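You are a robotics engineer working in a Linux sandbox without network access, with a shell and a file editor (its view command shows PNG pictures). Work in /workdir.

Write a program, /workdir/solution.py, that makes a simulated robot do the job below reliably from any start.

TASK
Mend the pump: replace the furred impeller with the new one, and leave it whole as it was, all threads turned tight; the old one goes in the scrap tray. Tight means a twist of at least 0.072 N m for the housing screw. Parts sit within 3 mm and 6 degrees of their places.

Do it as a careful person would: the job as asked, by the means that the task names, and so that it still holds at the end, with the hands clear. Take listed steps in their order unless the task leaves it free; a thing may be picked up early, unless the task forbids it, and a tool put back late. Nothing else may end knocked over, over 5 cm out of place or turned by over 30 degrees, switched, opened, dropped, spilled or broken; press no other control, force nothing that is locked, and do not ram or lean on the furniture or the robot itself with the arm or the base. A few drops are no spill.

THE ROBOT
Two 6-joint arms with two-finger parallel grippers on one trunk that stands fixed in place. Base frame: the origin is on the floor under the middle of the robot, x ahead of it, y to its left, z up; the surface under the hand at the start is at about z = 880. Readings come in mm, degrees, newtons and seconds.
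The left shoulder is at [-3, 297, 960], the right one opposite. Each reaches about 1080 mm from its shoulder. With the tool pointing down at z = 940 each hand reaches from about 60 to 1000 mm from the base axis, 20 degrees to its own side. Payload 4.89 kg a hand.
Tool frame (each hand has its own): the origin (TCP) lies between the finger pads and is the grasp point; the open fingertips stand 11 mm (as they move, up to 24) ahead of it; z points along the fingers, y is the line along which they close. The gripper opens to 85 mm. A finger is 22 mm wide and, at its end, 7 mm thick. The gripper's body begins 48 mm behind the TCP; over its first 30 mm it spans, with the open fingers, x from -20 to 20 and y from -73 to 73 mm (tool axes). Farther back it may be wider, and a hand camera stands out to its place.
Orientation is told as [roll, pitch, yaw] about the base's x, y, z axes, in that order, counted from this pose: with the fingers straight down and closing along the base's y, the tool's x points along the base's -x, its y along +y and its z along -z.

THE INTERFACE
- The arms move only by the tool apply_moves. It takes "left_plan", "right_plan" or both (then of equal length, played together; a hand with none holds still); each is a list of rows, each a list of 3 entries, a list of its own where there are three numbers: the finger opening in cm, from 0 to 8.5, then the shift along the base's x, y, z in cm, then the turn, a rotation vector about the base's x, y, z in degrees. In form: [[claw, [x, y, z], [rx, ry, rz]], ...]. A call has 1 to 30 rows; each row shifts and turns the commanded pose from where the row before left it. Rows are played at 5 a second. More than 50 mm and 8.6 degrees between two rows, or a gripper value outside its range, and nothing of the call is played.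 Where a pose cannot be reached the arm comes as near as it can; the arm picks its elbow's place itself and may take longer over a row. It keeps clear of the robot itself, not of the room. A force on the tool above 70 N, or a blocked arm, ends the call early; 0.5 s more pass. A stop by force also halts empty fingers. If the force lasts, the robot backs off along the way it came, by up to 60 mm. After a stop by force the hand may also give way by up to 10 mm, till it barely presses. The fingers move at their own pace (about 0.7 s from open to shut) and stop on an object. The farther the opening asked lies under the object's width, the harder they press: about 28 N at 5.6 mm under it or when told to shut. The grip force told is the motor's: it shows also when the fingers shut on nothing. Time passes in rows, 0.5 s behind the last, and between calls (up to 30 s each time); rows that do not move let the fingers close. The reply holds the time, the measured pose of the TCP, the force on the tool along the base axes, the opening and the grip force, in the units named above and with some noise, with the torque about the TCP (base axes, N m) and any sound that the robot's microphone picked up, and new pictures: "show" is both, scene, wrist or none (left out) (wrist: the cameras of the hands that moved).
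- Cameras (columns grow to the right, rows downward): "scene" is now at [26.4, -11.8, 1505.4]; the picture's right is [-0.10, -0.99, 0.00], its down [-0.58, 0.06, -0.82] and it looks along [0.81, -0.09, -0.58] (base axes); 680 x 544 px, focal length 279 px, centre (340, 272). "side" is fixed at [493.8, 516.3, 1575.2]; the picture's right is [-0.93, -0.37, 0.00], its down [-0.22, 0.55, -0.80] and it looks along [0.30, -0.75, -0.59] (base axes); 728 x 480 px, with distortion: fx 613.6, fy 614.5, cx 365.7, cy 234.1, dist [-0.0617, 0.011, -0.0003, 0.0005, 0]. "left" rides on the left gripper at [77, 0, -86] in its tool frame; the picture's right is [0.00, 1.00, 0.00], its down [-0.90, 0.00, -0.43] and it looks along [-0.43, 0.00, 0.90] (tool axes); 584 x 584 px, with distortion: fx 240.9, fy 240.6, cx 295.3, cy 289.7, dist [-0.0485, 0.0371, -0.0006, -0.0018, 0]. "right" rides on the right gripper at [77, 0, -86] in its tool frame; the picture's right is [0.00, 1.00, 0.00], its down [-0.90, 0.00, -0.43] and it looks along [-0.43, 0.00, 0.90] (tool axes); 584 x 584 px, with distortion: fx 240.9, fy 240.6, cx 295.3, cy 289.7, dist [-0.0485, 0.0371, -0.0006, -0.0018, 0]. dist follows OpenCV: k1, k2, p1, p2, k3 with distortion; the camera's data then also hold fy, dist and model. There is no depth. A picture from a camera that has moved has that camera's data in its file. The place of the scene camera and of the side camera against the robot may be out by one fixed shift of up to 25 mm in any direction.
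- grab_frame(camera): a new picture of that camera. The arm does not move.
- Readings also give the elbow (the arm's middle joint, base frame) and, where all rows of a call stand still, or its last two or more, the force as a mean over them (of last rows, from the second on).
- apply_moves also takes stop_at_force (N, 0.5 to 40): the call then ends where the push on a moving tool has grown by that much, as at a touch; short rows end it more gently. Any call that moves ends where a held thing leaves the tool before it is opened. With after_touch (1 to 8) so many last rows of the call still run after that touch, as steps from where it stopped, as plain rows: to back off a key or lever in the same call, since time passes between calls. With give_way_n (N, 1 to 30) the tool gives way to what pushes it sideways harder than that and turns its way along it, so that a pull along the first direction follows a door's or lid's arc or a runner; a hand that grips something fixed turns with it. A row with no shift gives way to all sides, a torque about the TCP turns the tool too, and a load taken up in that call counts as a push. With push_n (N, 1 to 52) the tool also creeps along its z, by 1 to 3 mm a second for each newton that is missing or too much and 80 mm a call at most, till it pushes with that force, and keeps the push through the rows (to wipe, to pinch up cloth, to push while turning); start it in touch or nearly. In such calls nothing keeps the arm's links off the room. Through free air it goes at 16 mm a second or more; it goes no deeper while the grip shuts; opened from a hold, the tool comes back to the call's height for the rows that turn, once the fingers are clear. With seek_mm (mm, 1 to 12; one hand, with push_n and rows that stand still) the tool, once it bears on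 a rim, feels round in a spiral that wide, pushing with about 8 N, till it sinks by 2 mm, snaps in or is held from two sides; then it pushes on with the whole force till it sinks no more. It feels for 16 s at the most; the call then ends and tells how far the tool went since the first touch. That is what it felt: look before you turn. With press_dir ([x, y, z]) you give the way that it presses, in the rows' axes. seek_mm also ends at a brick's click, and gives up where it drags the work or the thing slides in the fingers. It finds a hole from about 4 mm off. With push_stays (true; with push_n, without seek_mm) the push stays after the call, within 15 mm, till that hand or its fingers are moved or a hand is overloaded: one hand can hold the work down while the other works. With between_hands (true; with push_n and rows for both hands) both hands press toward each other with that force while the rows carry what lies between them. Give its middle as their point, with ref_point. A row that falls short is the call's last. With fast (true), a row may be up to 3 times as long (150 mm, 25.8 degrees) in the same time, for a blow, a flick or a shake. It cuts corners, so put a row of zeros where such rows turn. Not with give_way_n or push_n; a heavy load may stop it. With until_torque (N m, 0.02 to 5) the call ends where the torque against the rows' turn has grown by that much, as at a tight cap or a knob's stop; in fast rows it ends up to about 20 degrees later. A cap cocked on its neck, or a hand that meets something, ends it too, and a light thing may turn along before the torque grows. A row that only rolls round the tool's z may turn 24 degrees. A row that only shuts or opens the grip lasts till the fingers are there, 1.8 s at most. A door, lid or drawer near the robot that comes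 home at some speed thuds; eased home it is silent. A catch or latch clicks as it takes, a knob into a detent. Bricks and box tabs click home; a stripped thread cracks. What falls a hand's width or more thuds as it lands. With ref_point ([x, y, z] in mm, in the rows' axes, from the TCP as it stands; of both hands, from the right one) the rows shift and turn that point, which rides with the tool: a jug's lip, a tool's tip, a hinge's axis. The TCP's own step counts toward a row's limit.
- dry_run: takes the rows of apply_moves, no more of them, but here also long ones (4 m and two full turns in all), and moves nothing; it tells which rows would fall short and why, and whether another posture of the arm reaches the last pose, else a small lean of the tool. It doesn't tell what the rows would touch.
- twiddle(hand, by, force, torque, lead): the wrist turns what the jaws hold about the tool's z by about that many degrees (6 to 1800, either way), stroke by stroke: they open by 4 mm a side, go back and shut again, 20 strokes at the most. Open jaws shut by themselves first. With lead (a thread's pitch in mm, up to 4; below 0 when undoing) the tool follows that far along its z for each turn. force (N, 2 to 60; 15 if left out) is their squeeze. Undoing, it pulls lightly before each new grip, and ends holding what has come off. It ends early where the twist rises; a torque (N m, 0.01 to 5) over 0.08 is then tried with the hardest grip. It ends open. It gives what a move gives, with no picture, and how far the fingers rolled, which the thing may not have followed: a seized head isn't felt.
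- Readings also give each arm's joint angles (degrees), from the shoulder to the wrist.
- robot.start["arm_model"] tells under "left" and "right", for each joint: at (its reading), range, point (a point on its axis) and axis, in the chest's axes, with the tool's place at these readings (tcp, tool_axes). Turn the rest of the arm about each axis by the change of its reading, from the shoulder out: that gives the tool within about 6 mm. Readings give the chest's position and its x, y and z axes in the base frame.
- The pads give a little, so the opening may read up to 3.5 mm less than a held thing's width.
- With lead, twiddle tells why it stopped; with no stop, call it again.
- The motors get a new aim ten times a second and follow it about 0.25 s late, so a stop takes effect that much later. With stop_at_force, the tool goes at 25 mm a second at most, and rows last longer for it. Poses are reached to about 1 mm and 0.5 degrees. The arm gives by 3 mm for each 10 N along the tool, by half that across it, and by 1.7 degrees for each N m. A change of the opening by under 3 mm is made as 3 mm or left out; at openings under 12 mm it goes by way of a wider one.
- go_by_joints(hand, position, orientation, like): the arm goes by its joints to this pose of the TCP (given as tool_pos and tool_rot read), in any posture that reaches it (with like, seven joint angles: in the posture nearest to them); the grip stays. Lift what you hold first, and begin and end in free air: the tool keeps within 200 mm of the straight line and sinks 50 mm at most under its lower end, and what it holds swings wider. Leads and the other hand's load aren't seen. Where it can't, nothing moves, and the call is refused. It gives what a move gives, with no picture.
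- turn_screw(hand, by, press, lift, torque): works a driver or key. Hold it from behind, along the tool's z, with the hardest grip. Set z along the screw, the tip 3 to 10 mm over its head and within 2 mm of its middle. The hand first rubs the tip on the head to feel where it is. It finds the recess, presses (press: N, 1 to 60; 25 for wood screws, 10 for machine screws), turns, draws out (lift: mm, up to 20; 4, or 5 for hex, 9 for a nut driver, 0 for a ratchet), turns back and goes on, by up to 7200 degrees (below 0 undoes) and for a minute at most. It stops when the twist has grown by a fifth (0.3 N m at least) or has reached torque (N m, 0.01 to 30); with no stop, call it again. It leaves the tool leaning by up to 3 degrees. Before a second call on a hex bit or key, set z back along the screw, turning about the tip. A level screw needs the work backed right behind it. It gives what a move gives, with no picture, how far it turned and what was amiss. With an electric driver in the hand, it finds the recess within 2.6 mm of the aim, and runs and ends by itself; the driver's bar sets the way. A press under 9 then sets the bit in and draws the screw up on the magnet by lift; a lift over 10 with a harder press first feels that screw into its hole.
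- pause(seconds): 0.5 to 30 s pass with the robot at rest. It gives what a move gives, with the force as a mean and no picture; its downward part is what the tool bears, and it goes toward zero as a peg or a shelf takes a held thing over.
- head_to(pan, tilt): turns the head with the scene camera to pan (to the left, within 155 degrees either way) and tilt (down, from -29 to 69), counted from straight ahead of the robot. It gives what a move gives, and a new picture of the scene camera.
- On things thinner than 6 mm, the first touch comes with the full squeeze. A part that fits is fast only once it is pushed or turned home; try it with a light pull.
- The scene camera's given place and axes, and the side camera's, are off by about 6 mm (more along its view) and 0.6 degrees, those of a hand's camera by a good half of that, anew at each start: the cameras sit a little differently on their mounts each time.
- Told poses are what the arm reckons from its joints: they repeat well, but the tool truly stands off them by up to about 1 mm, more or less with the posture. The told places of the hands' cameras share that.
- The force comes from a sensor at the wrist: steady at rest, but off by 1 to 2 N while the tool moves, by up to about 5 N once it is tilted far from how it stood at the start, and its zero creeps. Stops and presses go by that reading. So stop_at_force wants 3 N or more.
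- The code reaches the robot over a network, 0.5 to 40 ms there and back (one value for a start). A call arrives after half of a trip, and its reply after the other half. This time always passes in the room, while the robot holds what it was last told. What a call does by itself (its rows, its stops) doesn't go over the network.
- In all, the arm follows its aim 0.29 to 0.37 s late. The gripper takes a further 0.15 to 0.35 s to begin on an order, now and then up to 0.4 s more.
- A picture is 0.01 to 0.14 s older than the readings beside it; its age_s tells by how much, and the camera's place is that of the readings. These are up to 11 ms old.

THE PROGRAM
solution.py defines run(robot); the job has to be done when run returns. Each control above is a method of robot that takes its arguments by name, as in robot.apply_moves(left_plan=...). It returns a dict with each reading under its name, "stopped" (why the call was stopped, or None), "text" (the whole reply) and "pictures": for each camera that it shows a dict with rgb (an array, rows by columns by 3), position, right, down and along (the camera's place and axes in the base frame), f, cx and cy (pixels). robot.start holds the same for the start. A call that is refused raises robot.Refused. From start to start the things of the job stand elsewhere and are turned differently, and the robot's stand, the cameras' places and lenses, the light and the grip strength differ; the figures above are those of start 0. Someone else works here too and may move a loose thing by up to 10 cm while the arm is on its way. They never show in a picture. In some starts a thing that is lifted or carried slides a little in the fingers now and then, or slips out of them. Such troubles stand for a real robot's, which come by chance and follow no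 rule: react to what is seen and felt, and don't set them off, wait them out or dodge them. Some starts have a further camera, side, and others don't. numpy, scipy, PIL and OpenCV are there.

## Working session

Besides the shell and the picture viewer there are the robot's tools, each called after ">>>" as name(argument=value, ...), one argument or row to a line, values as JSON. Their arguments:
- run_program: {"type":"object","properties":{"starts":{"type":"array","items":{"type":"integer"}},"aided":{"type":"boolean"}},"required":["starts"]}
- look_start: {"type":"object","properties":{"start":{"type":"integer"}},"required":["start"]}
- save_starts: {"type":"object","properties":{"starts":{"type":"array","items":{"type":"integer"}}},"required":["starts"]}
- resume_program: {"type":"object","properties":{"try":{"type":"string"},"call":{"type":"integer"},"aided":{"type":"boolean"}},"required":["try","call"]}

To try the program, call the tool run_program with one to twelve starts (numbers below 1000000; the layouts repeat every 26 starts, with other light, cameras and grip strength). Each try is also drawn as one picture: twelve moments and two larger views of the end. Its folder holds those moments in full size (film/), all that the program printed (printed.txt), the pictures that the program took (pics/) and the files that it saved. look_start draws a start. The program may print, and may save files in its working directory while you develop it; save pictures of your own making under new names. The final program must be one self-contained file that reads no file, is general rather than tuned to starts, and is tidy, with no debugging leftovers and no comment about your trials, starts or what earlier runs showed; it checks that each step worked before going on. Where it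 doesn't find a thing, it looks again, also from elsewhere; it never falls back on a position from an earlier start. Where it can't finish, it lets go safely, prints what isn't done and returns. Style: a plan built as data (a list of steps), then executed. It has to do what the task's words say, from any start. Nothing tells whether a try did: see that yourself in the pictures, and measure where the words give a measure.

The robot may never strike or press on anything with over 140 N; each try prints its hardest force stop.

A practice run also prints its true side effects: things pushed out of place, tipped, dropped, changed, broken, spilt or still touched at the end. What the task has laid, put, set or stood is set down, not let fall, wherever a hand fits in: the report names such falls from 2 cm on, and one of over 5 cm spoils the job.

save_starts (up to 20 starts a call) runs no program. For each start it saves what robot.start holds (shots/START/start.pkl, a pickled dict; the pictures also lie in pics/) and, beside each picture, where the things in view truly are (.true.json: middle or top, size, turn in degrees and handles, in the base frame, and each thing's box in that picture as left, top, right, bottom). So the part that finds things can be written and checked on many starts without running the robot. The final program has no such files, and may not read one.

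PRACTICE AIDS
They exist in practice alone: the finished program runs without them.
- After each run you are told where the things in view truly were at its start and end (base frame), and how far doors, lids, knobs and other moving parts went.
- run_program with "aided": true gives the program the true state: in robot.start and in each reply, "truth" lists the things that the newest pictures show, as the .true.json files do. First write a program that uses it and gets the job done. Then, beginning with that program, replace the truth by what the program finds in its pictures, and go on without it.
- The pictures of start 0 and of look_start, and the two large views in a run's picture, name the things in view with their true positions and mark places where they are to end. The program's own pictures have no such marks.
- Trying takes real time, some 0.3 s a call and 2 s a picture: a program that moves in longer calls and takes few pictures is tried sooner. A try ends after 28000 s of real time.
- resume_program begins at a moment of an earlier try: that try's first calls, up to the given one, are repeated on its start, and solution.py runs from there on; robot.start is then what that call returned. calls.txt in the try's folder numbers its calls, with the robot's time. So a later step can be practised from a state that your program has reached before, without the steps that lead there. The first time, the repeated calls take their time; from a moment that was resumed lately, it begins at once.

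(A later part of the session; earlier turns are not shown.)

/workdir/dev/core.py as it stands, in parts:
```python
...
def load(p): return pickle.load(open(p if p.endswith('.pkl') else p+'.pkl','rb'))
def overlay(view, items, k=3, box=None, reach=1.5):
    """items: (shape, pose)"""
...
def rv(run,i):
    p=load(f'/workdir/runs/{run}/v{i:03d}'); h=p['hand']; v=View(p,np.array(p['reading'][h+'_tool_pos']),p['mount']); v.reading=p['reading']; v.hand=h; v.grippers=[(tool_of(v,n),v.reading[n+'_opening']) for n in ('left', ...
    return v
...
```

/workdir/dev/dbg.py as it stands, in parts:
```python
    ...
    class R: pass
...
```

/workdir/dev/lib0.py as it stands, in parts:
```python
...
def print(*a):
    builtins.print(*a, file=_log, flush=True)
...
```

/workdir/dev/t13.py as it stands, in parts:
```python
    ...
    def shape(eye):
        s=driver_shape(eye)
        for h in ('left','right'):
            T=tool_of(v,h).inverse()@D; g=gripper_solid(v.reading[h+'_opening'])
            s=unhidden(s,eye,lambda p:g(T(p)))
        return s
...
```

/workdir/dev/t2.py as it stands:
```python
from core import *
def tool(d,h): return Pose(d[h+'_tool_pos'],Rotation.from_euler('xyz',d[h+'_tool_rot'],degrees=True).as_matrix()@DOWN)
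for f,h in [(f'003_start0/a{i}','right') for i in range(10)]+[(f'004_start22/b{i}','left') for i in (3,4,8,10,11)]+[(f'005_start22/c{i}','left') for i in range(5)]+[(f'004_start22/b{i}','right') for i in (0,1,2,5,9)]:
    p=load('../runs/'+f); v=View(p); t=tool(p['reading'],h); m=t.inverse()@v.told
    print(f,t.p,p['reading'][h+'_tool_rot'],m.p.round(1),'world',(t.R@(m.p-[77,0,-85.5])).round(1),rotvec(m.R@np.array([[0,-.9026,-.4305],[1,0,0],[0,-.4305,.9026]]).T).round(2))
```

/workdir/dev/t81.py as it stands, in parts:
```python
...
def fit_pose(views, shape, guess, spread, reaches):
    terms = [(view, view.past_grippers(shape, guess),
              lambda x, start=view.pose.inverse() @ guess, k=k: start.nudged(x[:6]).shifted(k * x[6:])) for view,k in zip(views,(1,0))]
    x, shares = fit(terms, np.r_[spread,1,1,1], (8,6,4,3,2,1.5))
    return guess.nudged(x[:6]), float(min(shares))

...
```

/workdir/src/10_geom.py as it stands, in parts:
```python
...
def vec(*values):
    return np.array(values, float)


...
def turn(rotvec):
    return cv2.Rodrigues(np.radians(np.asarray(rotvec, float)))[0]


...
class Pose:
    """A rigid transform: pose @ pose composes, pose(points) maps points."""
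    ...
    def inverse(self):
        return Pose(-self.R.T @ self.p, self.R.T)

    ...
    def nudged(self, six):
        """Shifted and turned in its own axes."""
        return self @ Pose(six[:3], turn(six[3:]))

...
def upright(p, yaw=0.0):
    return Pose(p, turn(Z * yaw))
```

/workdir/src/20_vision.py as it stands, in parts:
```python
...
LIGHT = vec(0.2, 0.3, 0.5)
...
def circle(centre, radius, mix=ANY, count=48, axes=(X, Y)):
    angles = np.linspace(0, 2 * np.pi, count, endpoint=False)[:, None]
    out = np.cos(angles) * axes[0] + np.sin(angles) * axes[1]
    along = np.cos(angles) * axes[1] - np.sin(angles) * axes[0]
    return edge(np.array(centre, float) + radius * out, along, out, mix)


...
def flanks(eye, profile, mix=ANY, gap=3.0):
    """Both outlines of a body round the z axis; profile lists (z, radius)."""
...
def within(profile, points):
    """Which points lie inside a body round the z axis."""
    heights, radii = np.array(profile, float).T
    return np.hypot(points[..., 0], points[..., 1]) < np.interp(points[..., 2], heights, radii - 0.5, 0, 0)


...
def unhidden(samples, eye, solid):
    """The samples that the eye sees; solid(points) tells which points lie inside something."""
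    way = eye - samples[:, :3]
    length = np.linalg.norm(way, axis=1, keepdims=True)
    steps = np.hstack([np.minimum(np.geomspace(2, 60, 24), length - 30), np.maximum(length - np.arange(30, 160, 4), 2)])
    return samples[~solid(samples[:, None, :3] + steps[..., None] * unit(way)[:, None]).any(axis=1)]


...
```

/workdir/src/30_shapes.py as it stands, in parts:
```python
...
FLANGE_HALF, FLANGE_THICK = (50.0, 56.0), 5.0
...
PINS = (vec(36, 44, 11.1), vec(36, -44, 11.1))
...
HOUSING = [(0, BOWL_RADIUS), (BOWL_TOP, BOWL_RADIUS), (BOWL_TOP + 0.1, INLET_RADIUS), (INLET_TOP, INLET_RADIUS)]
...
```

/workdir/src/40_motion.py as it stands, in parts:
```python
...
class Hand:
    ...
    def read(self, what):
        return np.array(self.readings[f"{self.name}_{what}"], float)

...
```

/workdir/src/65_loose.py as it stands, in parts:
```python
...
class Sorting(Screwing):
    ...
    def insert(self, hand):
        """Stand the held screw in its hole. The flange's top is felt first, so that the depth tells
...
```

View /tmp/a.png

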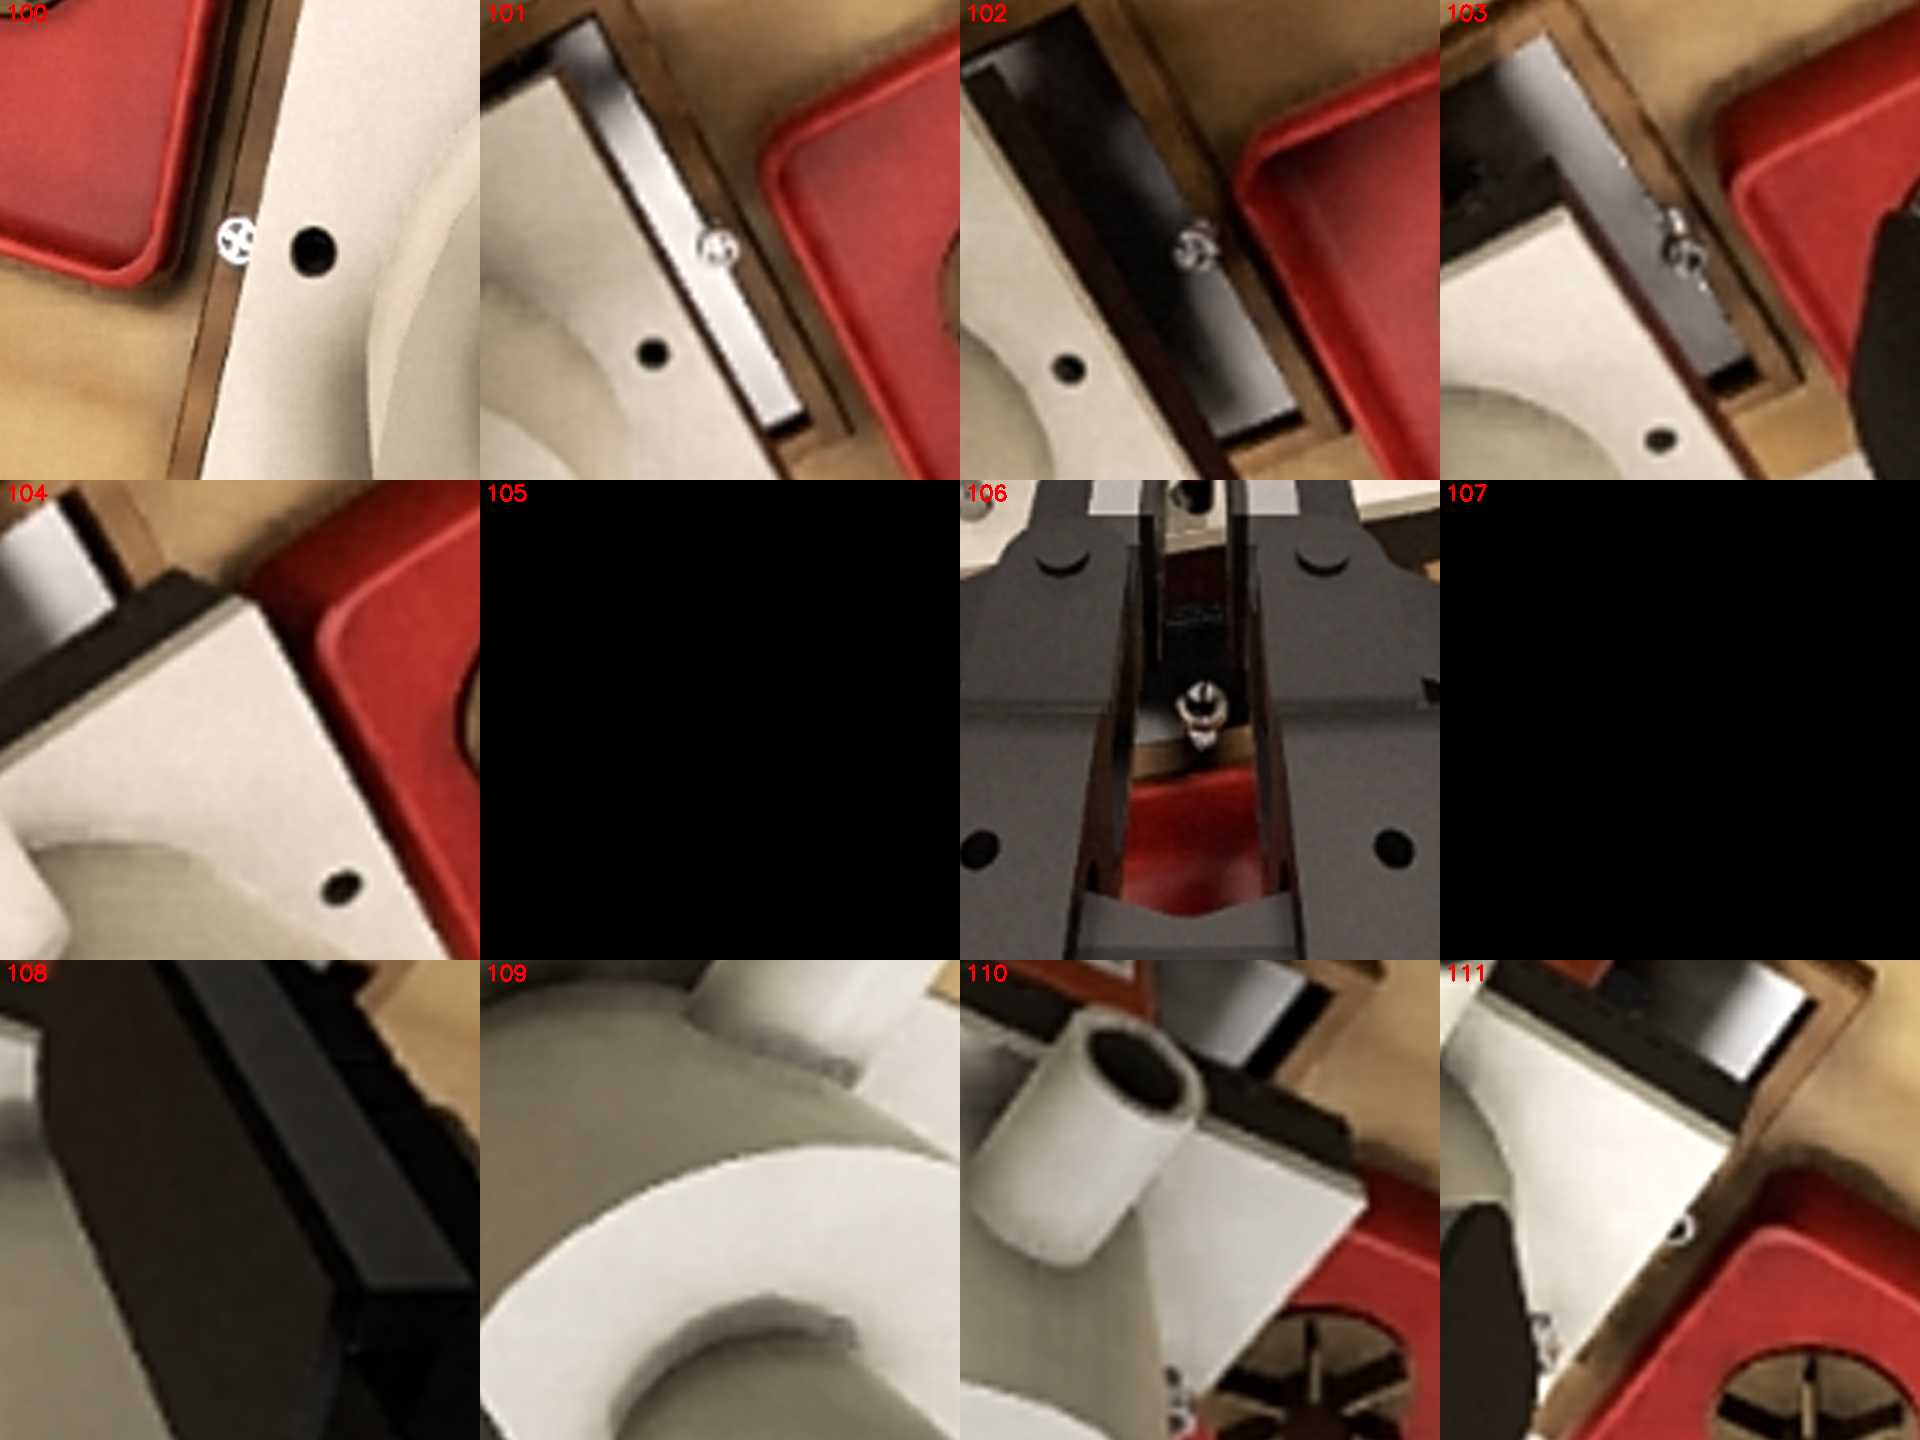

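```bash
cd /workdir && diff src_bak047/60_screws.py src/60_screws.py | head -120; grep -h -A3 "^grip t.*right.* \[\(59\|60\|61\)\." runs/052_start*/log.txt | grep -v "^--\|taken" | cut -c1-150 | head -40; grep -A14 "TROUBLE the screwdriver has slipped" runs/047_start220/log.txt | grep "screwdriver" | cut -c1-150
```

```text
14c14
< TIGHT = 0.14  # N m
---
> TIGHT, SLACK = 0.14, 0.03  # N m
35c35
<         self.driver_home = None
---
>         self.driver_home, self.driver_is_home = None, True
37c37
<         self.strokes_to_go = dict.fromkeys((1, -1), THREAD_STROKES)  # till the screw on each side is out
---
>         self.strokes_to_go = dict.fromkeys(SIDES, THREAD_STROKES)  # till the screw on each side is out
78c78
<         self.along = along
---
>         self.along, self.driver_is_home = along, False
100,101c100,101
<         best, most = None, 0.6 * SEEN
<         for slip in sorted(product(range(-16, 17, 8), [0], range(-25, 26, 5)), key=norm):
---
>         best, most = None, 0.3 * SEEN
>         for slip in sorted(product(range(-16, 17, 8), (0, 8), range(-25, 26, 5)), key=norm):
193,206d192
<     def driver_is_home(self):
<         return not self.holder and all(norm((self.driver.pose(end) - self.driver_home(end))[:2]) < 25
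<                                        for end in (0 * TIP, TIP))
< 
<     def stow_driver(self):
<         """Free the main hand: the driver waits in the left hand, low over the table, or goes back to its place."""
<         if self.holder and self.along == FROM_BEHIND:
<             self.hand_over(ON_COLLAR)
<         if self.holder is self.helper is self.left:
<             self.carry_driver(Pose(self.board(vec(-10, 500, 90)), pointing(-Z, -90)))
<         else:
<             self.return_driver()
<             self.park(self.helper)
< 
208c194
<         if self.driver_is_home():
---
>         if self.driver_is_home:
229c215,216
<         if not self.driver_is_home():
---
>         self.driver_is_home = all(norm((self.driver.pose(end) - home(end))[:2]) < 25 for end in (0 * TIP, TIP))
>         if not self.driver_is_home:
231a219,223
>     def make_free(self, hand):
>         """Put the driver away and clear the other hand out of this one's way."""
>         self.return_driver()
>         self.park(self.other(hand))
> 
350c342
<         """Turn a screw out of its thread; it stays standing in the housing's flange."""
---
>         """Turn a screw out of its thread; it stays standing in its hole."""
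369a362,373
>     def unbind(self, zero):
>         """Take the twist off and draw the tip out; bound in the screw, it would lift the pump."""
>         hand = self.main
>         for _ in range(12):
>             if hand.twist - zero < SLACK:
>                 self.at_tip(self.tip_to(self.recess))
>                 if not hand.feel(Z * LIFT, 4.5, 2.0):
>                     return
>                 self.press_tip()
>             self.at_tip(self.rolls(-3) + [STILL] * 3)
>             log('   twist back', self.main.twist - zero, self.tip(), self.main.force, self.main.opening)  #D
> 
377,378c381,384
<                 if stopped and self.recess and self.is_tight(zero):
<                     if self.tip()[2] > TIGHT_SCREW + 2:
---
>                 if stopped and self.recess:
>                     tight = self.is_tight(zero)
>                     self.unbind(zero)
>                     if tight and self.recess > TIGHT_SCREW + 2:
380c386,387
<                     return
---
>                     if tight:
>                         return
grip t 363.0 right [819.2, 8.8, 1086.8] [59.9, -0.3, -0.1] F [-1.5, -3.1, 2.7] T [-0.36, -0.1, -0.24] op 33.2 24.5 J 57.2 12.6 
roll 0.43
   STOP right 378.4 stopped in row 9 (right hand): the force on the tool changed by as much as was asked; the commanded pose now lies on the row's lin
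grip t 1216.2 right [819.1, 8.5, 1087.5] [59.9, 0.4, -0.2] F [-1.5, -3.5, 2.2] T [-0.27, -0.13, -0.22] op 33.2 24.6 J 56.8 12.8 
roll -0.33
   STOP right 1230.9 stopped in row 10 (right hand): the force on the tool changed by as much as was asked; the commanded pose now lies on the row's l
grip t 380.8 right [819.7, 57.5, 1088.7] [60.1, 0.9, -1.4] F [0.9, -5.6, -0.9] T [0.58, 0.04, 0.2] op 33.6 21.0 J 53.6 21.8 
roll 0.1
   STOP right 396.1 stopped in row 11 (right hand): the force on the tool changed by as much as was asked; the commanded pose now lies on the row's li
grip t 1273.0 right [821.0, 58.2, 1087.7] [59.9, -0.7, -0.8] F [1.0, -5.4, -0.2] T [0.45, 0.08, 0.18] op 33.3 20.7 J 53.5 20.7 
roll 0.04
   STOP right 1288.2 stopped in row 10 (right hand): the force on the tool changed by as much as was asked; the commanded pose now lies on the row's l
grip t 389.8 right [868.7, 9.1, 1087.5] [60.0, 0.1, -0.7] F [0.1, -0.8, 4.0] T [-0.29, 0.06, 0.3] op 33.1 28.1 J 42.3 13.2 
roll 0.36
   STOP right 404.3 stopped in row 8 (right hand): the force on the tool changed by as much as was asked; the commanded pose now lies on the row's lin
grip t 1260.5 right [867.5, 7.7, 1087.8] [60.0, 0.3, -0.6] F [-1.2, -0.4, 4.2] T [-0.51, 0.0, 0.16] op 33.1 28.9 J 42.6 13.0 
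roll -0.19
   STOP right 1275.1 stopped in row 10 (right hand): the force on the tool changed by as much as was asked; the commanded pose now lies on the row's l
grip t 371.4 right [819.7, 109.3, 1088.0] [59.8, 0.0, 0.4] F [1.9, -0.3, 1.0] T [-0.36, 0.1, 0.37] op 33.3 32.6 J 45.8 24.7 
roll -0.19
   STOP right 386.1 stopped in row 10 (right hand): the force on the tool changed by as much as was asked; the commanded pose now lies on the row's li
grip t 1221.8 right [819.9, 107.6, 1088.2] [60.1, -0.3, 1.0] F [1.6, 0.0, 0.5] T [-0.21, 0.03, 0.25] op 33.3 32.7 J 45.7 23.6 
roll 0.61
   STOP right 1236.7 stopped in row 10 (right hand): the force on the tool changed by as much as was asked; the commanded pose now lies on the row's l
grip t 372.4 right [869.1, 8.6, 1088.4] [60.1, -0.3, -0.3] F [0.8, -2.5, -0.6] T [0.13, 0.02, 0.0] op 33.1 27.8 J 42.0 12.4 
roll 0.24
   STOP right 386.8 stopped in row 9 (right hand): the force on the tool changed by as much as was asked; the commanded pose now lies on the row's lin
grip t 1169.7 right [868.4, 8.3, 1089.0] [59.8, 0.1, -0.7] F [0.8, -3.5, 1.4] T [0.18, 0.11, 0.35] op 33.1 27.8 J 42.1 13.0 
roll -0.97
   STOP right 1185.0 stopped in row 9 (right hand): the force on the tool changed by as much as was asked; the commanded pose now lies on the row's li
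grip t 380.6 right [818.9, 109.2, 1087.7] [60.0, -0.4, -0.1] F [-2.1, -2.5, 4.6] T [-0.4, -0.1, -0.13] op 33.3 41.1 J 47.1 25.7 
roll 0.12
   STOP right 395.8 stopped in row 9 (right hand): the force on the tool changed by as much as was asked; the commanded pose now lies on the row's lin
grip t 1257.1 right [820.5, 107.1, 1087.9] [60.2, 0.2, -1.2] F [-2.1, -0.6, 5.8] T [-0.56, -0.08, -0.54] op 33.3 40.8 J 47.8 27.7 
roll 0.4
   STOP right 1272.2 stopped in row 10 (right hand): the force on the tool changed by as much as was asked; the commanded pose now lies on the row's l
grip t 365.3 right [820.1, 8.9, 1086.5] [59.7, 0.9, -0.4] F [0.5, 0.4, 0.8] T [-0.17, -0.03, 0.03] op 33.1 33.7 J 56.5 13.2 
roll -0.72
   STOP right 379.8 stopped in row 9 (right hand): the force on the tool changed by as much as was asked; the commanded pose now lies on the row's lin
grip t 1269.5 right [820.7, 8.1, 1087.3] [59.7, 0.6, 0.6] F [0.6, 0.9, 0.6] T [-0.11, -0.03, -0.22] op 33.1 33.7 J 55.4 11.2 
TROUBLE the screwdriver has slipped out of the right hand t 1066.9
TROUBLE the screwdriver has slipped out of the right hand t 1401.6
STEP put the screwdriver back t 1411.7
```

```bash
cd /workdir && ls runs/047_start220/film runs/047_start216/film; cat runs/047_start220/printed.txt; grep -n "106[0-9]\.\|107[0-9]\." runs/047_start220/calls.txt; sed -n '/TROUBLE the screwdriver has slipped out of the right hand t 1066/,$p' runs/047_start220/log.txt | grep "fit screwdriver\|STEP" | head -12; grep "fit screwdriver" runs/047_start220/log.txt | sort -k 10 | awk '$(NF-2)>0.6' | head -12
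```

```text
runs/047_start216/film:
00_0s.png
01_77s.png
02_131s.png
03_211s.png
04_327s.png
05_482s.png
06_729s.png
07_856s.png
08_982s.png
09_1125s.png
10_1331s.png
11_1490s.png

runs/047_start220/film:
00_0s.png
01_79s.png
02_133s.png
03_213s.png
04_319s.png
05_474s.png
06_654s.png
07_781s.png
08_965s.png
09_1058s.png
10_1250s.png
11_1416s.png
[ WARN:0@926.975] global loadsave.cpp:1063 imwrite_ Unsupported depth image for selected encoder is fallbacked to CV_8U.
Trying to take off the housing: the housing has slipped out of the right hand.
Trying to tighten the first screw: the screwdriver's tip has not met the screw.
Trying to tighten the second screw: the screwdriver's tip has not met the screw.
Trying to fetch the second screw: the screwdriver has slipped out of the right hand.
Trying to put the screwdriver back: the screwdriver has slipped out of the right hand.
Done: the pump has its new impeller and both screws are tight.
488:488 1060.5 s apply_moves
489:489 1062.8 s apply_moves
490:490 1066.9 s apply_moves
491:491 1066.9 s grab_frame
492:492 1068.2 s apply_moves
493:493 1070.9 s apply_moves
494:494 1072.2 s apply_moves
495:495 1074.9 s apply_moves
496:496 1076.6 s apply_moves
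497:497 1077.7 s apply_moves
STEP fetch the second screw t 1076.6
STEP tighten the second screw t 1154.0
      fit screwdriver [ 860.05 -211.96  893.99] -2.2 93.1 share 0.21 colour 1.0
      fit screwdriver [ 857.9  -213.32  906.91] 1.4 93.1 share 0.85 colour 1.0
      fit screwdriver [ 859.67 -309.16  902.1 ] 179.7 93.0 share 0.2 colour 1.0
      fit screwdriver [ 885.56 -214.55  902.23] -15.4 93.0 share 0.2 colour 1.0
      fit screwdriver [ 857.54 -213.35  908.3 ] 1.5 93.7 share 0.83 colour 1.0
STEP put the screwdriver back t 1345.5
STEP put the screwdriver back t 1411.7
STEP clear the hands t 1411.7
      fit screwdriver [ 855.54 -192.9   908.37] -0.3 92.9 share 0.64 colour 1.0
      fit screwdriver [ 857.03 -193.3   906.92] -0.8 93.0 share 0.74 colour 1.0
      fit screwdriver [ 855.23 -193.    908.37] -0.3 93.6 share 0.81 colour 1.0
      fit screwdriver [ 858.3  -192.3   908.39] -0.7 93.7 share 0.81 colour 1.0
      fit screwdriver [ 857.9  -213.32  906.91] 1.4 93.1 share 0.85 colour 1.0
      fit screwdriver [ 858.55 -191.98  908.25] -0.8 93.6 share 0.87 colour 1.0
      fit screwdriver [ 855.68 -192.87  906.96] -0.4 93.1 share 0.89 colour 1.0
      fit screwdriver [ 858.46 -192.34  908.39] -0.8 93.6 share 0.89 colour 1.0
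      fit screwdriver [ 856.64 -193.43  905.83] -0.4 93.1 share 0.9 colour 1.0
      fit screwdriver [ 857.54 -213.35  908.3 ] 1.5 93.7 share 0.83 colour 1.0
```

```bash
cd /workdir && sed -n '/TROUBLE the housing has slipped/,$p' runs/053_start368/log.txt | grep -v "^    T " | cut -c1-170 | head -40; ls runs/053_start368/free*; echo; sed -n '/TROUBLE the housing has slipped/,$p' runs/053_start370/log.txt | grep -v "^    T \|sink" | cut -c1-170 | head -24; python3 - <<'E'
import cv2,glob,numpy as np
fs=sorted(glob.glob('/workdir/runs/053_start368/free*.png'),key=lambda f:int(f.split('free')[-1][:-4]))
ims=[cv2.resize(cv2.imread(f),None,fx=2,fy=2,interpolation=0) for f in fs[:6]]
cv2.imwrite('/tmp/b.png',np.vstack([np.hstack(ims[:3]),np.hstack(ims[3:6])]))
E
```

```text
TROUBLE the housing has slipped out of the right hand t 499.1
STEP take off the housing t 510.0
  pic 44 right
      fit housing [ 840.85 -120.44  884.98] -0.8 1.2 share 0.19 colour 1.0
      fit housing [ 857.42 -132.86  885.49] -113.9 1.8 share 0.27 colour 1.0
      fit housing [ 867.87 -206.96  884.88] 21.9 1.0 share 0.1 colour 1.0
      fit housing [ 867.69 -224.65  884.96] 17.1 1.4 share 0.08 colour 1.0
      fit housing [ 936.41 -155.39  885.08] -6.6 0.7 share 0.1 colour 1.0
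      fit housing [ 925.5  -170.78  885.35] 83.7 1.0 share 0.14 colour 1.0
      fit housing [ 863.56 -129.73  885.9 ] -23.8 6.8 share 0.23 colour 1.0
      fit housing [ 855.92 -132.5   885.51] -113.5 4.6 share 0.26 colour 1.0
      fit housing [ 849.78 -148.77  885.01] 62.5 7.5 share 0.21 colour 1.0
      fit housing [ 841.08 -123.32  959.7 ] -23.9 4.2 share 0.82 colour 1.0
      fit housing [ 827.17 -152.22  955.51] 163.3 2.5 share 0.11 colour 1.0
      fit housing [ 886.96 -134.24  954.85] -6.9 2.1 share 0.16 colour 1.0
      fit housing [ 858.98 -140.34  955.85] 22.6 1.5 share 0.15 colour 1.0
      fit housing [ 885.11 -160.88  955.91] 172.9 0.7 share 0.11 colour 1.0
  pic 45 right
      fit housing [ 840.98 -123.33  960.3 ] -24.0 4.4 share 0.81 colour 1.0
TROUBLE the housing does not stand on the table t 521.1
STEP take off the housing t 521.1
  pic 46 right
  pic 47 right
  pic 48 right
TROUBLE there is no free place for the housing t 528.8
STEP take off the housing t 528.8
  pic 49 right
  pic 50 right
  pic 51 right
TROUBLE there is no free place for the housing t 535.4
STEP take off the housing t 535.4
  pic 52 right
  pic 53 right
  pic 54 right
TROUBLE there is no free place for the housing t 542.1
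runs/053_start368/free37.png
runs/053_start368/free39.png
runs/053_start368/free41.png
runs/053_start368/free46.png
runs/053_start368/free47.png
runs/053_start368/free48.png
runs/053_start368/free49.png
runs/053_start368/free50.png
runs/053_start368/free51.png
runs/053_start368/free52.png
runs/053_start368/free53.png
runs/053_start368/free54.png

TROUBLE the housing has slipped out of the right hand t 818.9
STEP fit the housing t 823.3
  pic 85 right
      fit housing [674.7  -26.28 885.58] 6.3 2.4 share 0.2 colour 1.0
      fit housing [646.42 -29.26 880.56] -173.9 0.3 share 0.78 colour 1.0
      fit housing [727.15  17.77 884.66] -62.2 0.3 share 0.16 colour 1.0
      fit housing [730.76 -53.92 885.37] 135.0 1.1 share 0.13 colour 1.0
      fit housing [781.6   59.84 885.17] 98.0 1.8 share 0.34 colour 1.0
      fit housing [658.35 -55.02 885.31] 91.0 0.9 share 0.14 colour 1.0
grip for housing 0 -60 8.0
  pic 86 right
      fit housing [646.49 -29.36 880.18] -174.0 0.1 share 0.78 colour 1.0
      fit housing [646.49 -29.42 880.21] -174.0 0.0 share 0.78 colour 1.0
grip t 841.4 right [647.3, -29.9, 964.5] [-0.3, -0.1, -26.4] F [-0.9, 0.5, 0.5] T [-0.07, -0.23, 0.01] op 32.0 24.3 J 76.4 49.1 
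  pic 87 right
      in hand housing jump 0.8 [-0.58  0.    0.54] [-0.56  0.    0.54] 0.02 pad 0.41 0.73
      reckoned [ 795.25  -70.86 1021.01]
      ease 0 False [ 0.59  0.04 12.4 ] [-0.6 -0.5  3. ] [ 0.07 -0.05  0.01]
      ease 1 False [-0.42  0.32 12.4 ] [-0.3 -0.3  2.8] [ 0.1  -0.05  0.02]
      ease 2 False [ 0.02 -0.64 12.5 ] [-0.5 -0.7  2.8] [ 0.08 -0.05  0.  ]
      ease 3 False [ 0.2   0.27 11.9 ] [-0.4  0.   3.4] [ 0.01 -0.04 -0.03]
      ease 4 False [-0.44  0.57 12.1 ] [-0.5 -0.1  3.4] [ 0.03 -0.05  0.  ]
      ease 5 False [ 0.43 -0.72 11.9 ] [-0.5  0.   3.2] [ 0.09 -0.06  0.01]
      ease 6 False [ 0.01  0.08 12.2 ] [-0.5 -0.7  2.9] [ 0.12 -0.05  0.01]
```

View /tmp/b.png

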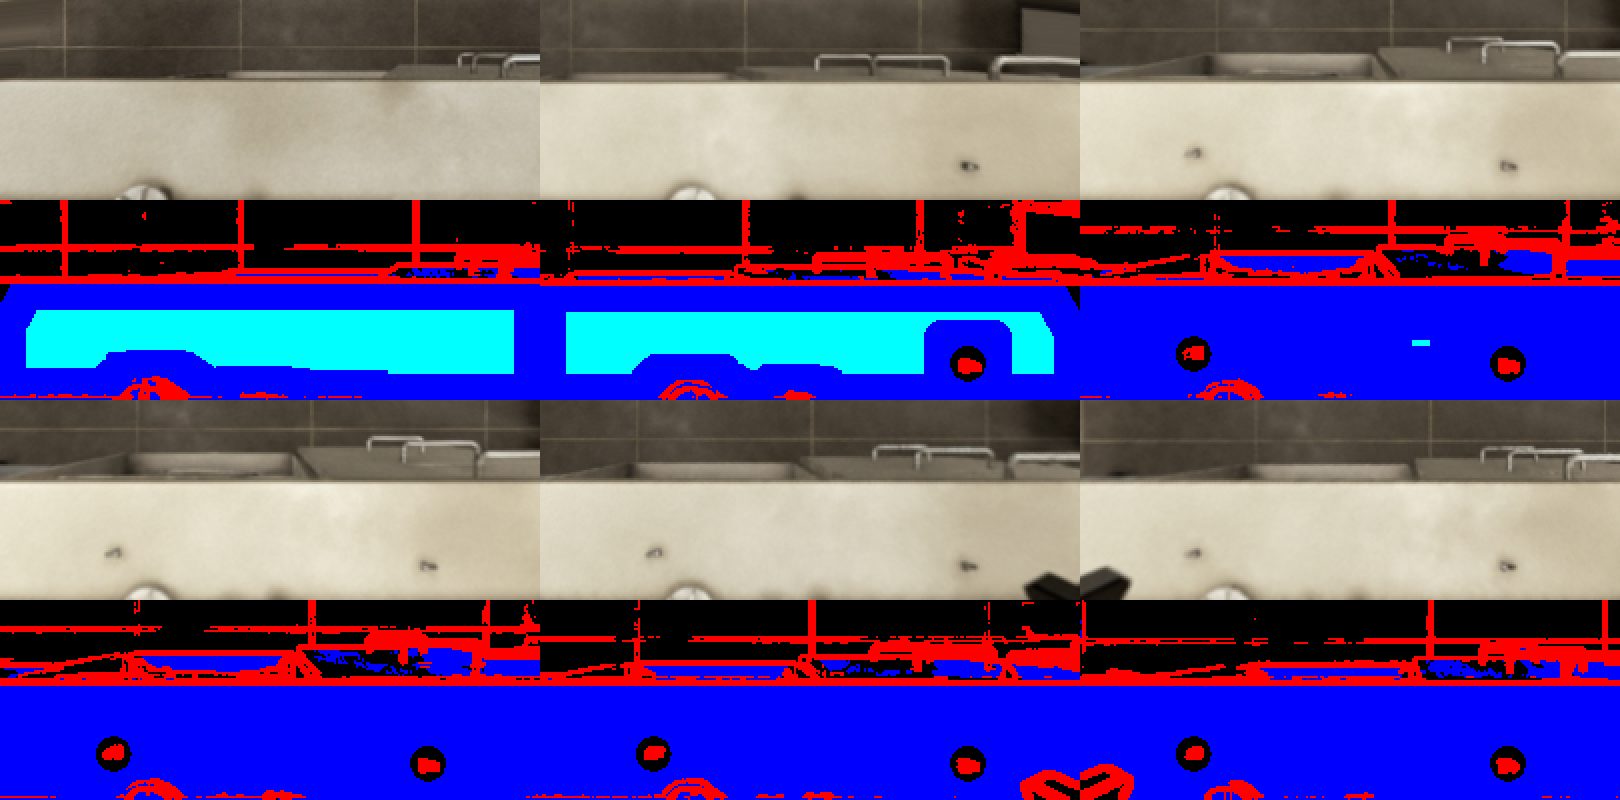

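```bash
cd /workdir && grep -h "^place housing" runs/05*/log.txt runs/047*/log.txt | awk '{printf "(%s %s) ", $3,$4}'; cat > /tmp/t.py <<'E'
import sys,time; sys.path.insert(0,'/workdir/dev')
from core import *
def outlet(eye, r=11, end=68, z=35):
    frame=Pose((0,0,z), turn(Y*-90))
    s=np.vstack([flanks(frame.inverse()(eye), [(41,r),(end,r)], gap=2.0), circle(end*Z, r, count=24)])
    s[:,:3]=frame(s[:,:3]); s[:,3:6]=s[:,3:6]@frame.R.T; s[:,6:9]=s[:,6:9]@frame.R.T
    return s
ims=[]
for r,i,p in (('053_start370',85,upright((646.5,-29.4,880),6)),('053_start370',86,upright((646.5,-29.4,880),6)),('053_start370',3,None),('053_start370',6,None),('053_start370',5,None),('053_start370',41,None)):
    v=rv(r,i)
    if p is None:
        v=rv(r,i); p=upright((795,-70,956),0)
        if i<7: v.pose=v.told.nudged(rv(r,7 if v.hand=='right' else 9).reading and load(f'/workdir/runs/{r}/v%03d'%([k for k in range(7,14) if rv(r,k).hand==v.hand][0]))['mount'])
    p,s=fit_pose([v],housing_shape,p,vec(3,3,1,0,0,2))
    im=overlay(v,[(housing_shape,p),(outlet,p)],k=600); c=np.zeros((640,640,3),np.uint8); c[:im.shape[0],:im.shape[1]]=im[:640,:640]; ims.append(c)
cv2.imwrite('/tmp/a.png',np.vstack([np.hstack(ims[:3]),np.hstack(ims[3:])])[...,::-1])
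E
python3 /tmp/t.py
```

```text
([-137. -28.) ([-137. 0.) ([-135. 0.) ([-137. 0.) ([-135. 56.) ([-135. 62.) ([-137. 58.) ([-135. 60.) ([-135. 0.) ([-135. 50.) ([-135. 0.) ([-137. 0.) ([-135. 62.) ([-135. 62.) ([-135. 60.) ([-135. 60.) ([-135. 62.) ([-135. 62.) ([-137. 56.) ([-137. 154.) ([-137. -190.) ([-137. -186.) ([-137. -186.) ([-137. 0.) ([-135. 64.) ([-137. 60.) ([-137. 0.) ([-137. 0.) ([-137. 60.) ([-137. 60.) ([-135. 58.) ([-137. 54.) ([-137. 0.) ([-135. 0.) ([-135. 60.) ([-135. 0.) ([-135. 62.) ([-137. 0.) ([-135. 62.) ([-137. -40.) 
```

View /tmp/a.png

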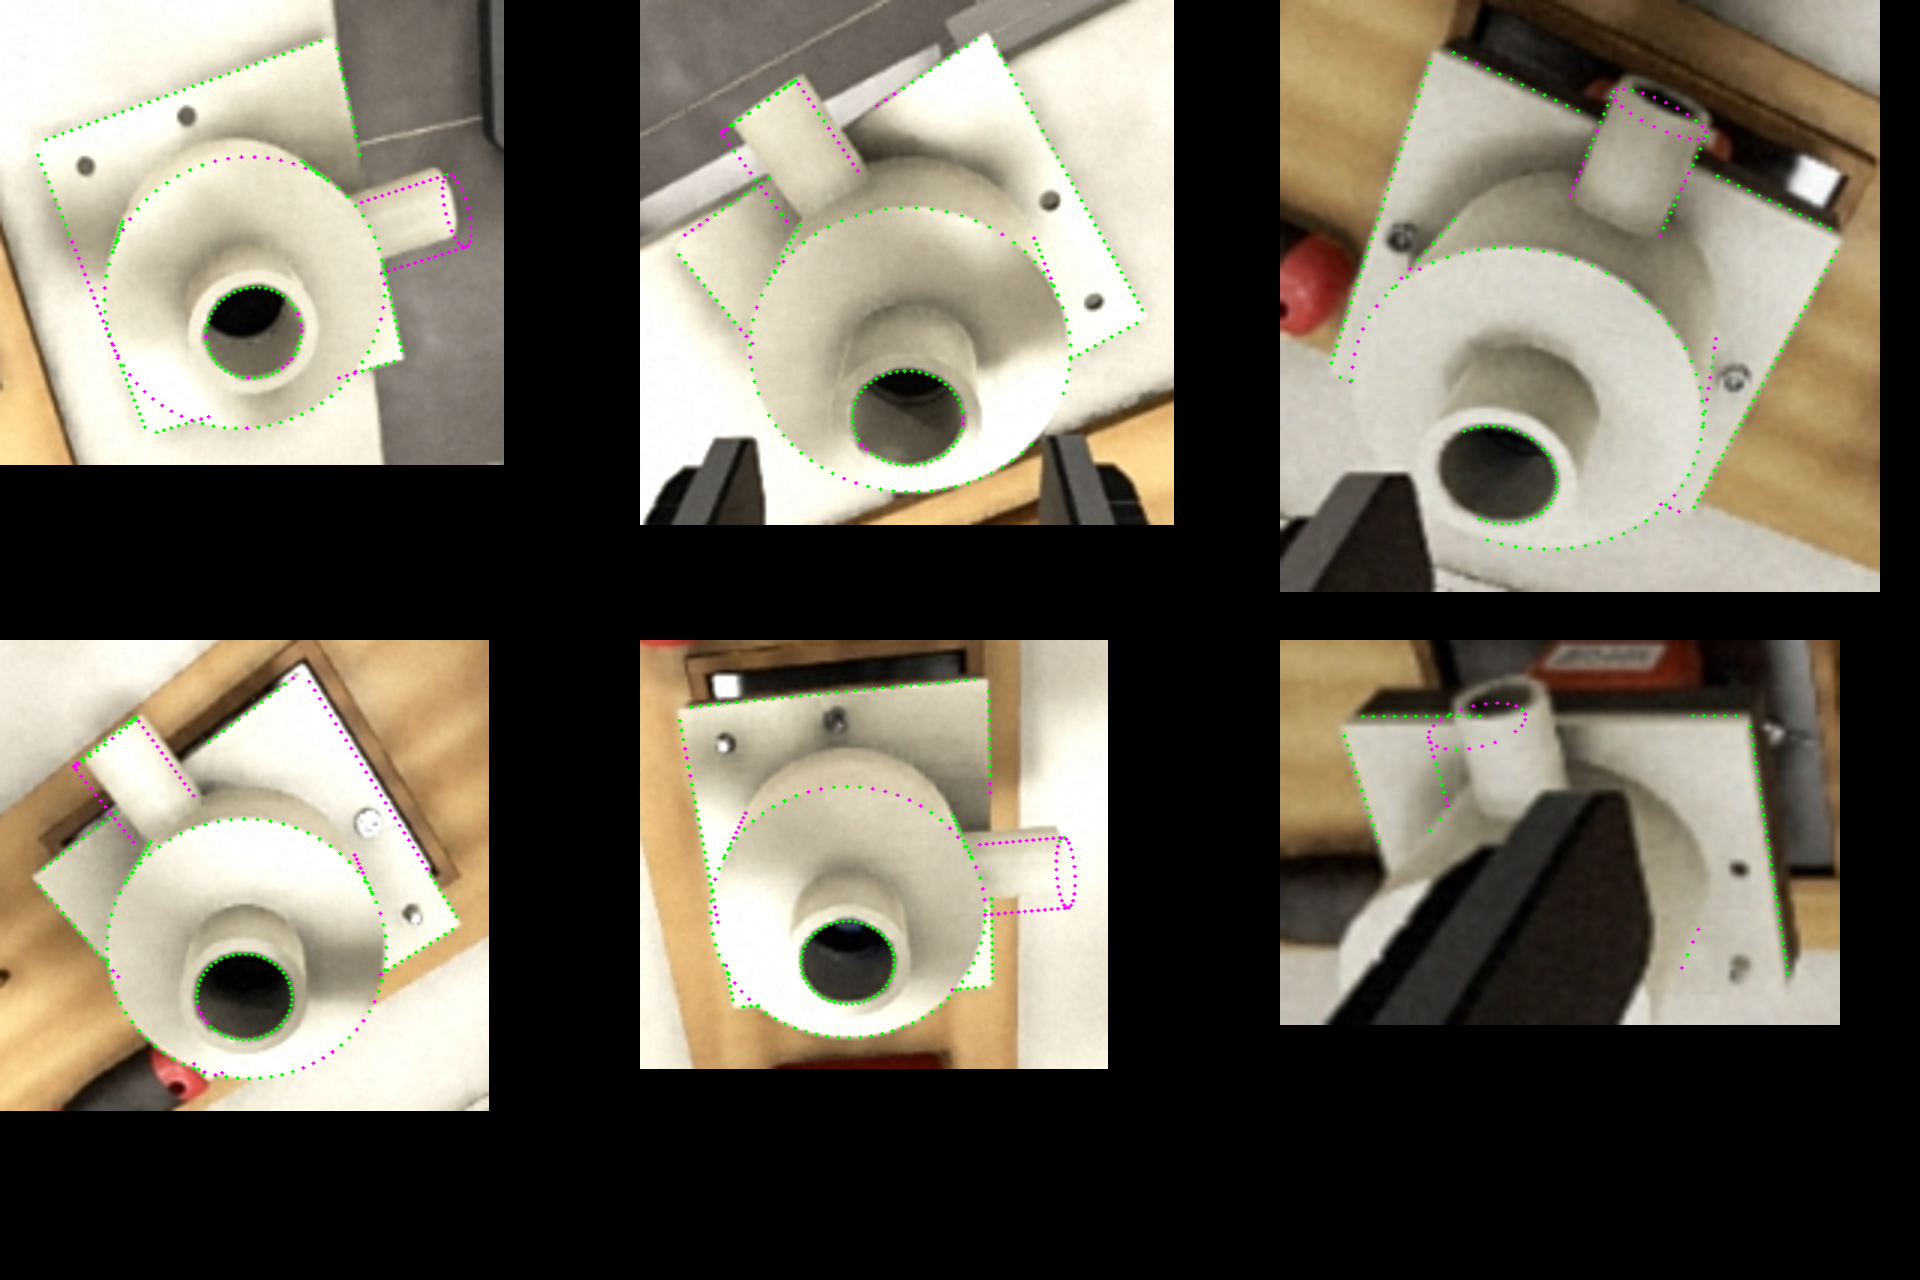

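```bash
cd /workdir && cat > /tmp/t.py <<'E'
import sys,time; sys.path.insert(0,'/workdir/dev')
from core import *
import re
def log(*a): pass
def arr(s): return np.array([float(v) for v in s.split()])
cases=[]
for f in sorted(glob.glob('/workdir/runs/05[23]_start*/log.txt')):
    L=open(f).read().split('\n'); pic=None
    for i,l in enumerate(L):
        if l.startswith('  pic'): pic=int(l.split()[1]); n=0
        m=re.match(r'      fit housing \[(.*?)\] (\S+) (\S+) share (\S+)',l)
        if m and float(m[4])>0.6 and float(m[3])<2 and abs(float(m[2]))<60 and (not cases or cases[-1][:2]!=(f.split('/')[-2],pic)): cases.append((f.split('/')[-2],pic,upright(arr(m[1]),float(m[2]))))
print(len(cases))
V=[(rv(r,i),p) for r,i,p in cases]
def outlet(r,end,z):
    def shape(eye):
        frame=Pose((0,0,z), turn(Y*-90))
        s=np.vstack([flanks(frame.inverse()(eye), [(42,r),(end,r)], gap=2.0), circle(end*Z, r, count=24)])
        s[:,:3]=frame(s[:,:3]); s[:,3:6]=s[:,3:6]@frame.R.T; s[:,6:9]=s[:,6:9]@frame.R.T
        return s
    return shape
res=[]
for r,end,z in product((10,10.5,11,11.5),(66,67,68,69),(24,25,26,27,28)):
    res.append((np.mean([fit_pose([v],outlet(r,end,z),p,vec(.01,0,0,0,0,0),(1.5,))[1] for v,p in V[::8]]),r,end,z))
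print(sorted(res)[::-1][:6])
_,r,end,z=max(res)
def cue(eye): return unhidden(np.vstack([outlet(r,end,z)(eye)]+[circle((*p[:2],FLANGE_THICK),2.6,-LIGHT,12) for p in PINS]),eye,lambda pts: within(HOUSING,pts))
for nm,sh in (('outlet',lambda eye: unhidden(outlet(r,end,z)(eye),eye,lambda pts: within(HOUSING,pts))),('both',cue)):
  S=np.array([[fit_pose([v],sh,p.nudged(vec(0,0,0,0,0,a)),vec(.3,.3,.3,0,0,0),(1.5,))[1] for a in (0,180)] for v,p in V])
  print(nm,np.percentile(S,[0,5,50,95,100],axis=0).round(2).T, np.sort(S[:,0]-S[:,1])[:10].round(2))
  print([(cases[k][0][-3:],cases[k][1],S[k].round(2)) for k in np.argsort(S[:,0]-S[:,1])[:5]])
E
time python3 /tmp/t.py
```

```text
127
[(np.float64(0.63375), 11, 68, 24), (np.float64(0.5349999999999999), 10.5, 68, 24), (np.float64(0.49375), 11.5, 68, 24), (np.float64(0.4908854166666667), 11, 67, 24), (np.float64(0.48750000000000004), 10, 68, 25), (np.float64(0.48250000000000004), 10, 68, 26)]
outlet [[0.   0.31 0.78 1.   1.  ]
 [0.   0.   0.08 0.4  0.83]] [-0.7  -0.67 -0.61 -0.6  -0.5  -0.18  0.19  0.29  0.3   0.33]
[('370', 93, array([0. , 0.7])), ('370', 97, array([0.  , 0.67])), ('370', 98, array([0.22, 0.83])), ('370', 89, array([0. , 0.6])), ('370', 94, array([0.08, 0.58]))]
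both [[0.   0.39 0.81 0.98 1.  ]
 [0.   0.   0.06 0.22 0.92]] [-0.79 -0.79 -0.72 -0.7  -0.65 -0.6   0.28  0.36  0.39  0.4 ]
[('370', 97, array([0.  , 0.79])), ('370', 93, array([0.  , 0.79])), ('370', 98, array([0.2 , 0.92])), ('370', 94, array([0.09, 0.79])), ('370', 89, array([0.  , 0.65]))]
real	0m4.363s
user	0m4.228s
sys	0m0.288s
```

```bash
cd /workdir && python3 - <<'E'
s=open('/tmp/t.py').read()
s=s[:s.index('res=[]')]+'''
for z in (23,23.5,24):
  for r in (11,):
    def cue(eye): return unhidden(np.vstack([circle((-68,0,z),r,count=30,axes=(Y,Z))]+[circle((*p[:2],FLANGE_THICK),2.6,-LIGHT,12) for p in PINS]),eye,lambda pts: within(HOUSING,pts))
    S=np.array([[fit_pose([v],cue,p.nudged(vec(0,0,0,0,0,a)),vec(.3,.3,.3,0,0,0),(1.5,))[1] for a in (0,180)] for v,p in V])
    print(z,np.percentile(S,[0,5,50,95,100],axis=0).round(2).T, np.sort(S[:,0]-S[:,1])[:12].round(2))
'''
open('/tmp/t2.py','w').write(s)
E
python3 /tmp/t2.py; sed -n '/put in the right screw/,/tighten the left/p' runs/053_start367/log.txt | grep -v "^    T [^h]\|sink" | cut -c1-190 | head -50
```

```text
127
23 [[0.   0.29 0.67 0.95 1.  ]
 [0.   0.   0.04 0.29 0.98]] [-0.93 -0.89 -0.76 -0.72 -0.71 -0.62  0.27  0.29  0.3   0.31  0.31  0.33]
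23.5 [[0.   0.29 0.67 0.95 1.  ]
 [0.   0.   0.06 0.29 0.98]] [-0.95 -0.87 -0.76 -0.74 -0.67 -0.62  0.27  0.29  0.3   0.31  0.32  0.33]
24 [[0.   0.26 0.64 0.95 1.  ]
 [0.   0.   0.07 0.31 0.98]] [-0.87 -0.74 -0.7  -0.7  -0.65 -0.62  0.24  0.27  0.3   0.3   0.31  0.33]
STEP put in the right screw t 893.6
  pic 85 right
  pic 86 right
      speck 0 [654.21 -64.87 894.57] -118.07 0.8
      speck -10.0 [653.47 -66.83 884.58] -117.92 0.82
  pic 87 right
      speck 0 [652.04 -67.58 894.5 ] -119.46 0.7
      speck -10.0 [653.71 -65.69 884.53] -118.1 0.55
      room True
    T housing screw [746.0, 128.0, 962.0] 155.0 0 [954.0, 970.0]
    T housing screw [656.0, -61.0, 883.0] -25.0 78 [876.0, 891.0]
      mid [656.47 -60.52 883.28]
   STOP right 919.8 stopped in row 4 (right hand): the force on the tool changed by as much as was asked; the commanded pose now lies on the row's line, as far along as t
grip t 921.9 right [650.5, -70.9, 912.9] [-0.2, 0.2, 62.0] F [0.2, -0.3, 0.7] T [0.07, 0.03, 0.03] op 0.0 19.1 J 84.5 -42.5 
TROUBLE the right hand has not got hold t 921.9
    T housing screw [746.0, 128.0, 962.0] 155.0 0 [954.0, 970.0]
    T housing screw [656.0, -61.0, 883.0] -25.0 78 [876.0, 891.0]
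    T hand vacuum [765.0, -114.0, 549.0] -90.0 1 [470.0, 629.0]
STEP put in the right screw t 931.6
  pic 88 right
      speck 0 [652.59 -66.49 894.55] -119.48 0.62
      speck -10.0 [652.98 -66.16 884.59] -120.67 0.64
      room True
    T housing screw [746.0, 128.0, 962.0] 155.0 0 [954.0, 970.0]
    T housing screw [656.0, -61.0, 883.0] -25.0 78 [876.0, 891.0]
      mid [655.97 -61.11 883.34]
   STOP right 946.6 stopped in row 4 (right hand): the force on the tool changed by as much as was asked; the commanded pose now lies on the row's line, as far along as t
grip t 948.9 right [650.4, -70.7, 913.0] [0.2, -0.1, 59.3] F [-0.7, -0.3, 0.6] T [0.05, -0.08, 0.03] op 0.0 19.2 J 84.6 -40.1 
TROUBLE the right hand has not got hold t 948.9
    T housing screw [746.0, 128.0, 962.0] 155.0 0 [954.0, 970.0]
    T housing screw [656.0, -61.0, 883.0] -25.0 78 [876.0, 891.0]
    T hand vacuum [765.0, -114.0, 549.0] -90.0 1 [470.0, 629.0]
STEP put in the right screw t 953.5
  pic 89 right
      speck 0 [652.3  -66.61 894.55] -121.25 0.6
      speck -10.0 [652.61 -67.   884.59] -120.56 0.53
      room True
    T housing screw [746.0, 128.0, 962.0] 155.0 0 [954.0, 970.0]
    T housing screw [656.0, -61.0, 883.0] -25.0 78 [876.0, 891.0]
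      mid [655.59 -61.94 883.34]
   STOP right 967.9 stopped in row 5 (right hand): the force on the tool changed by as much as was asked; the commanded pose now lies on the row's line, as far along as t
grip t 970.0 right [649.4, -71.8, 908.0] [-0.1, -0.4, 59.1] F [-0.5, -0.4, 1.7] T [0.09, 0.0, 0.03] op 8.5 24.1 J 85.5 -39.9 
  pic 90 right
      hole [745.32  31.94 955.67] level fit [-0.32 -0.84  0.  ]
      pump [-0.2   0.47 -0.98] 0.83
    T housing screw [746.0, 128.0, 962.0] 155.0 0 [954.0, 970.0]
    T housing screw [746.0, 17.0, 983.0] -151.0 2 [974.0, 991.0]
      mid [745.17  16.94 983.07]
      flange 0.92
      ease 0 True [ 0.3  -0.14  2.4 ] [ 0.  -0.5 -0.2] [ 0.04  0.01 -0.01]
```

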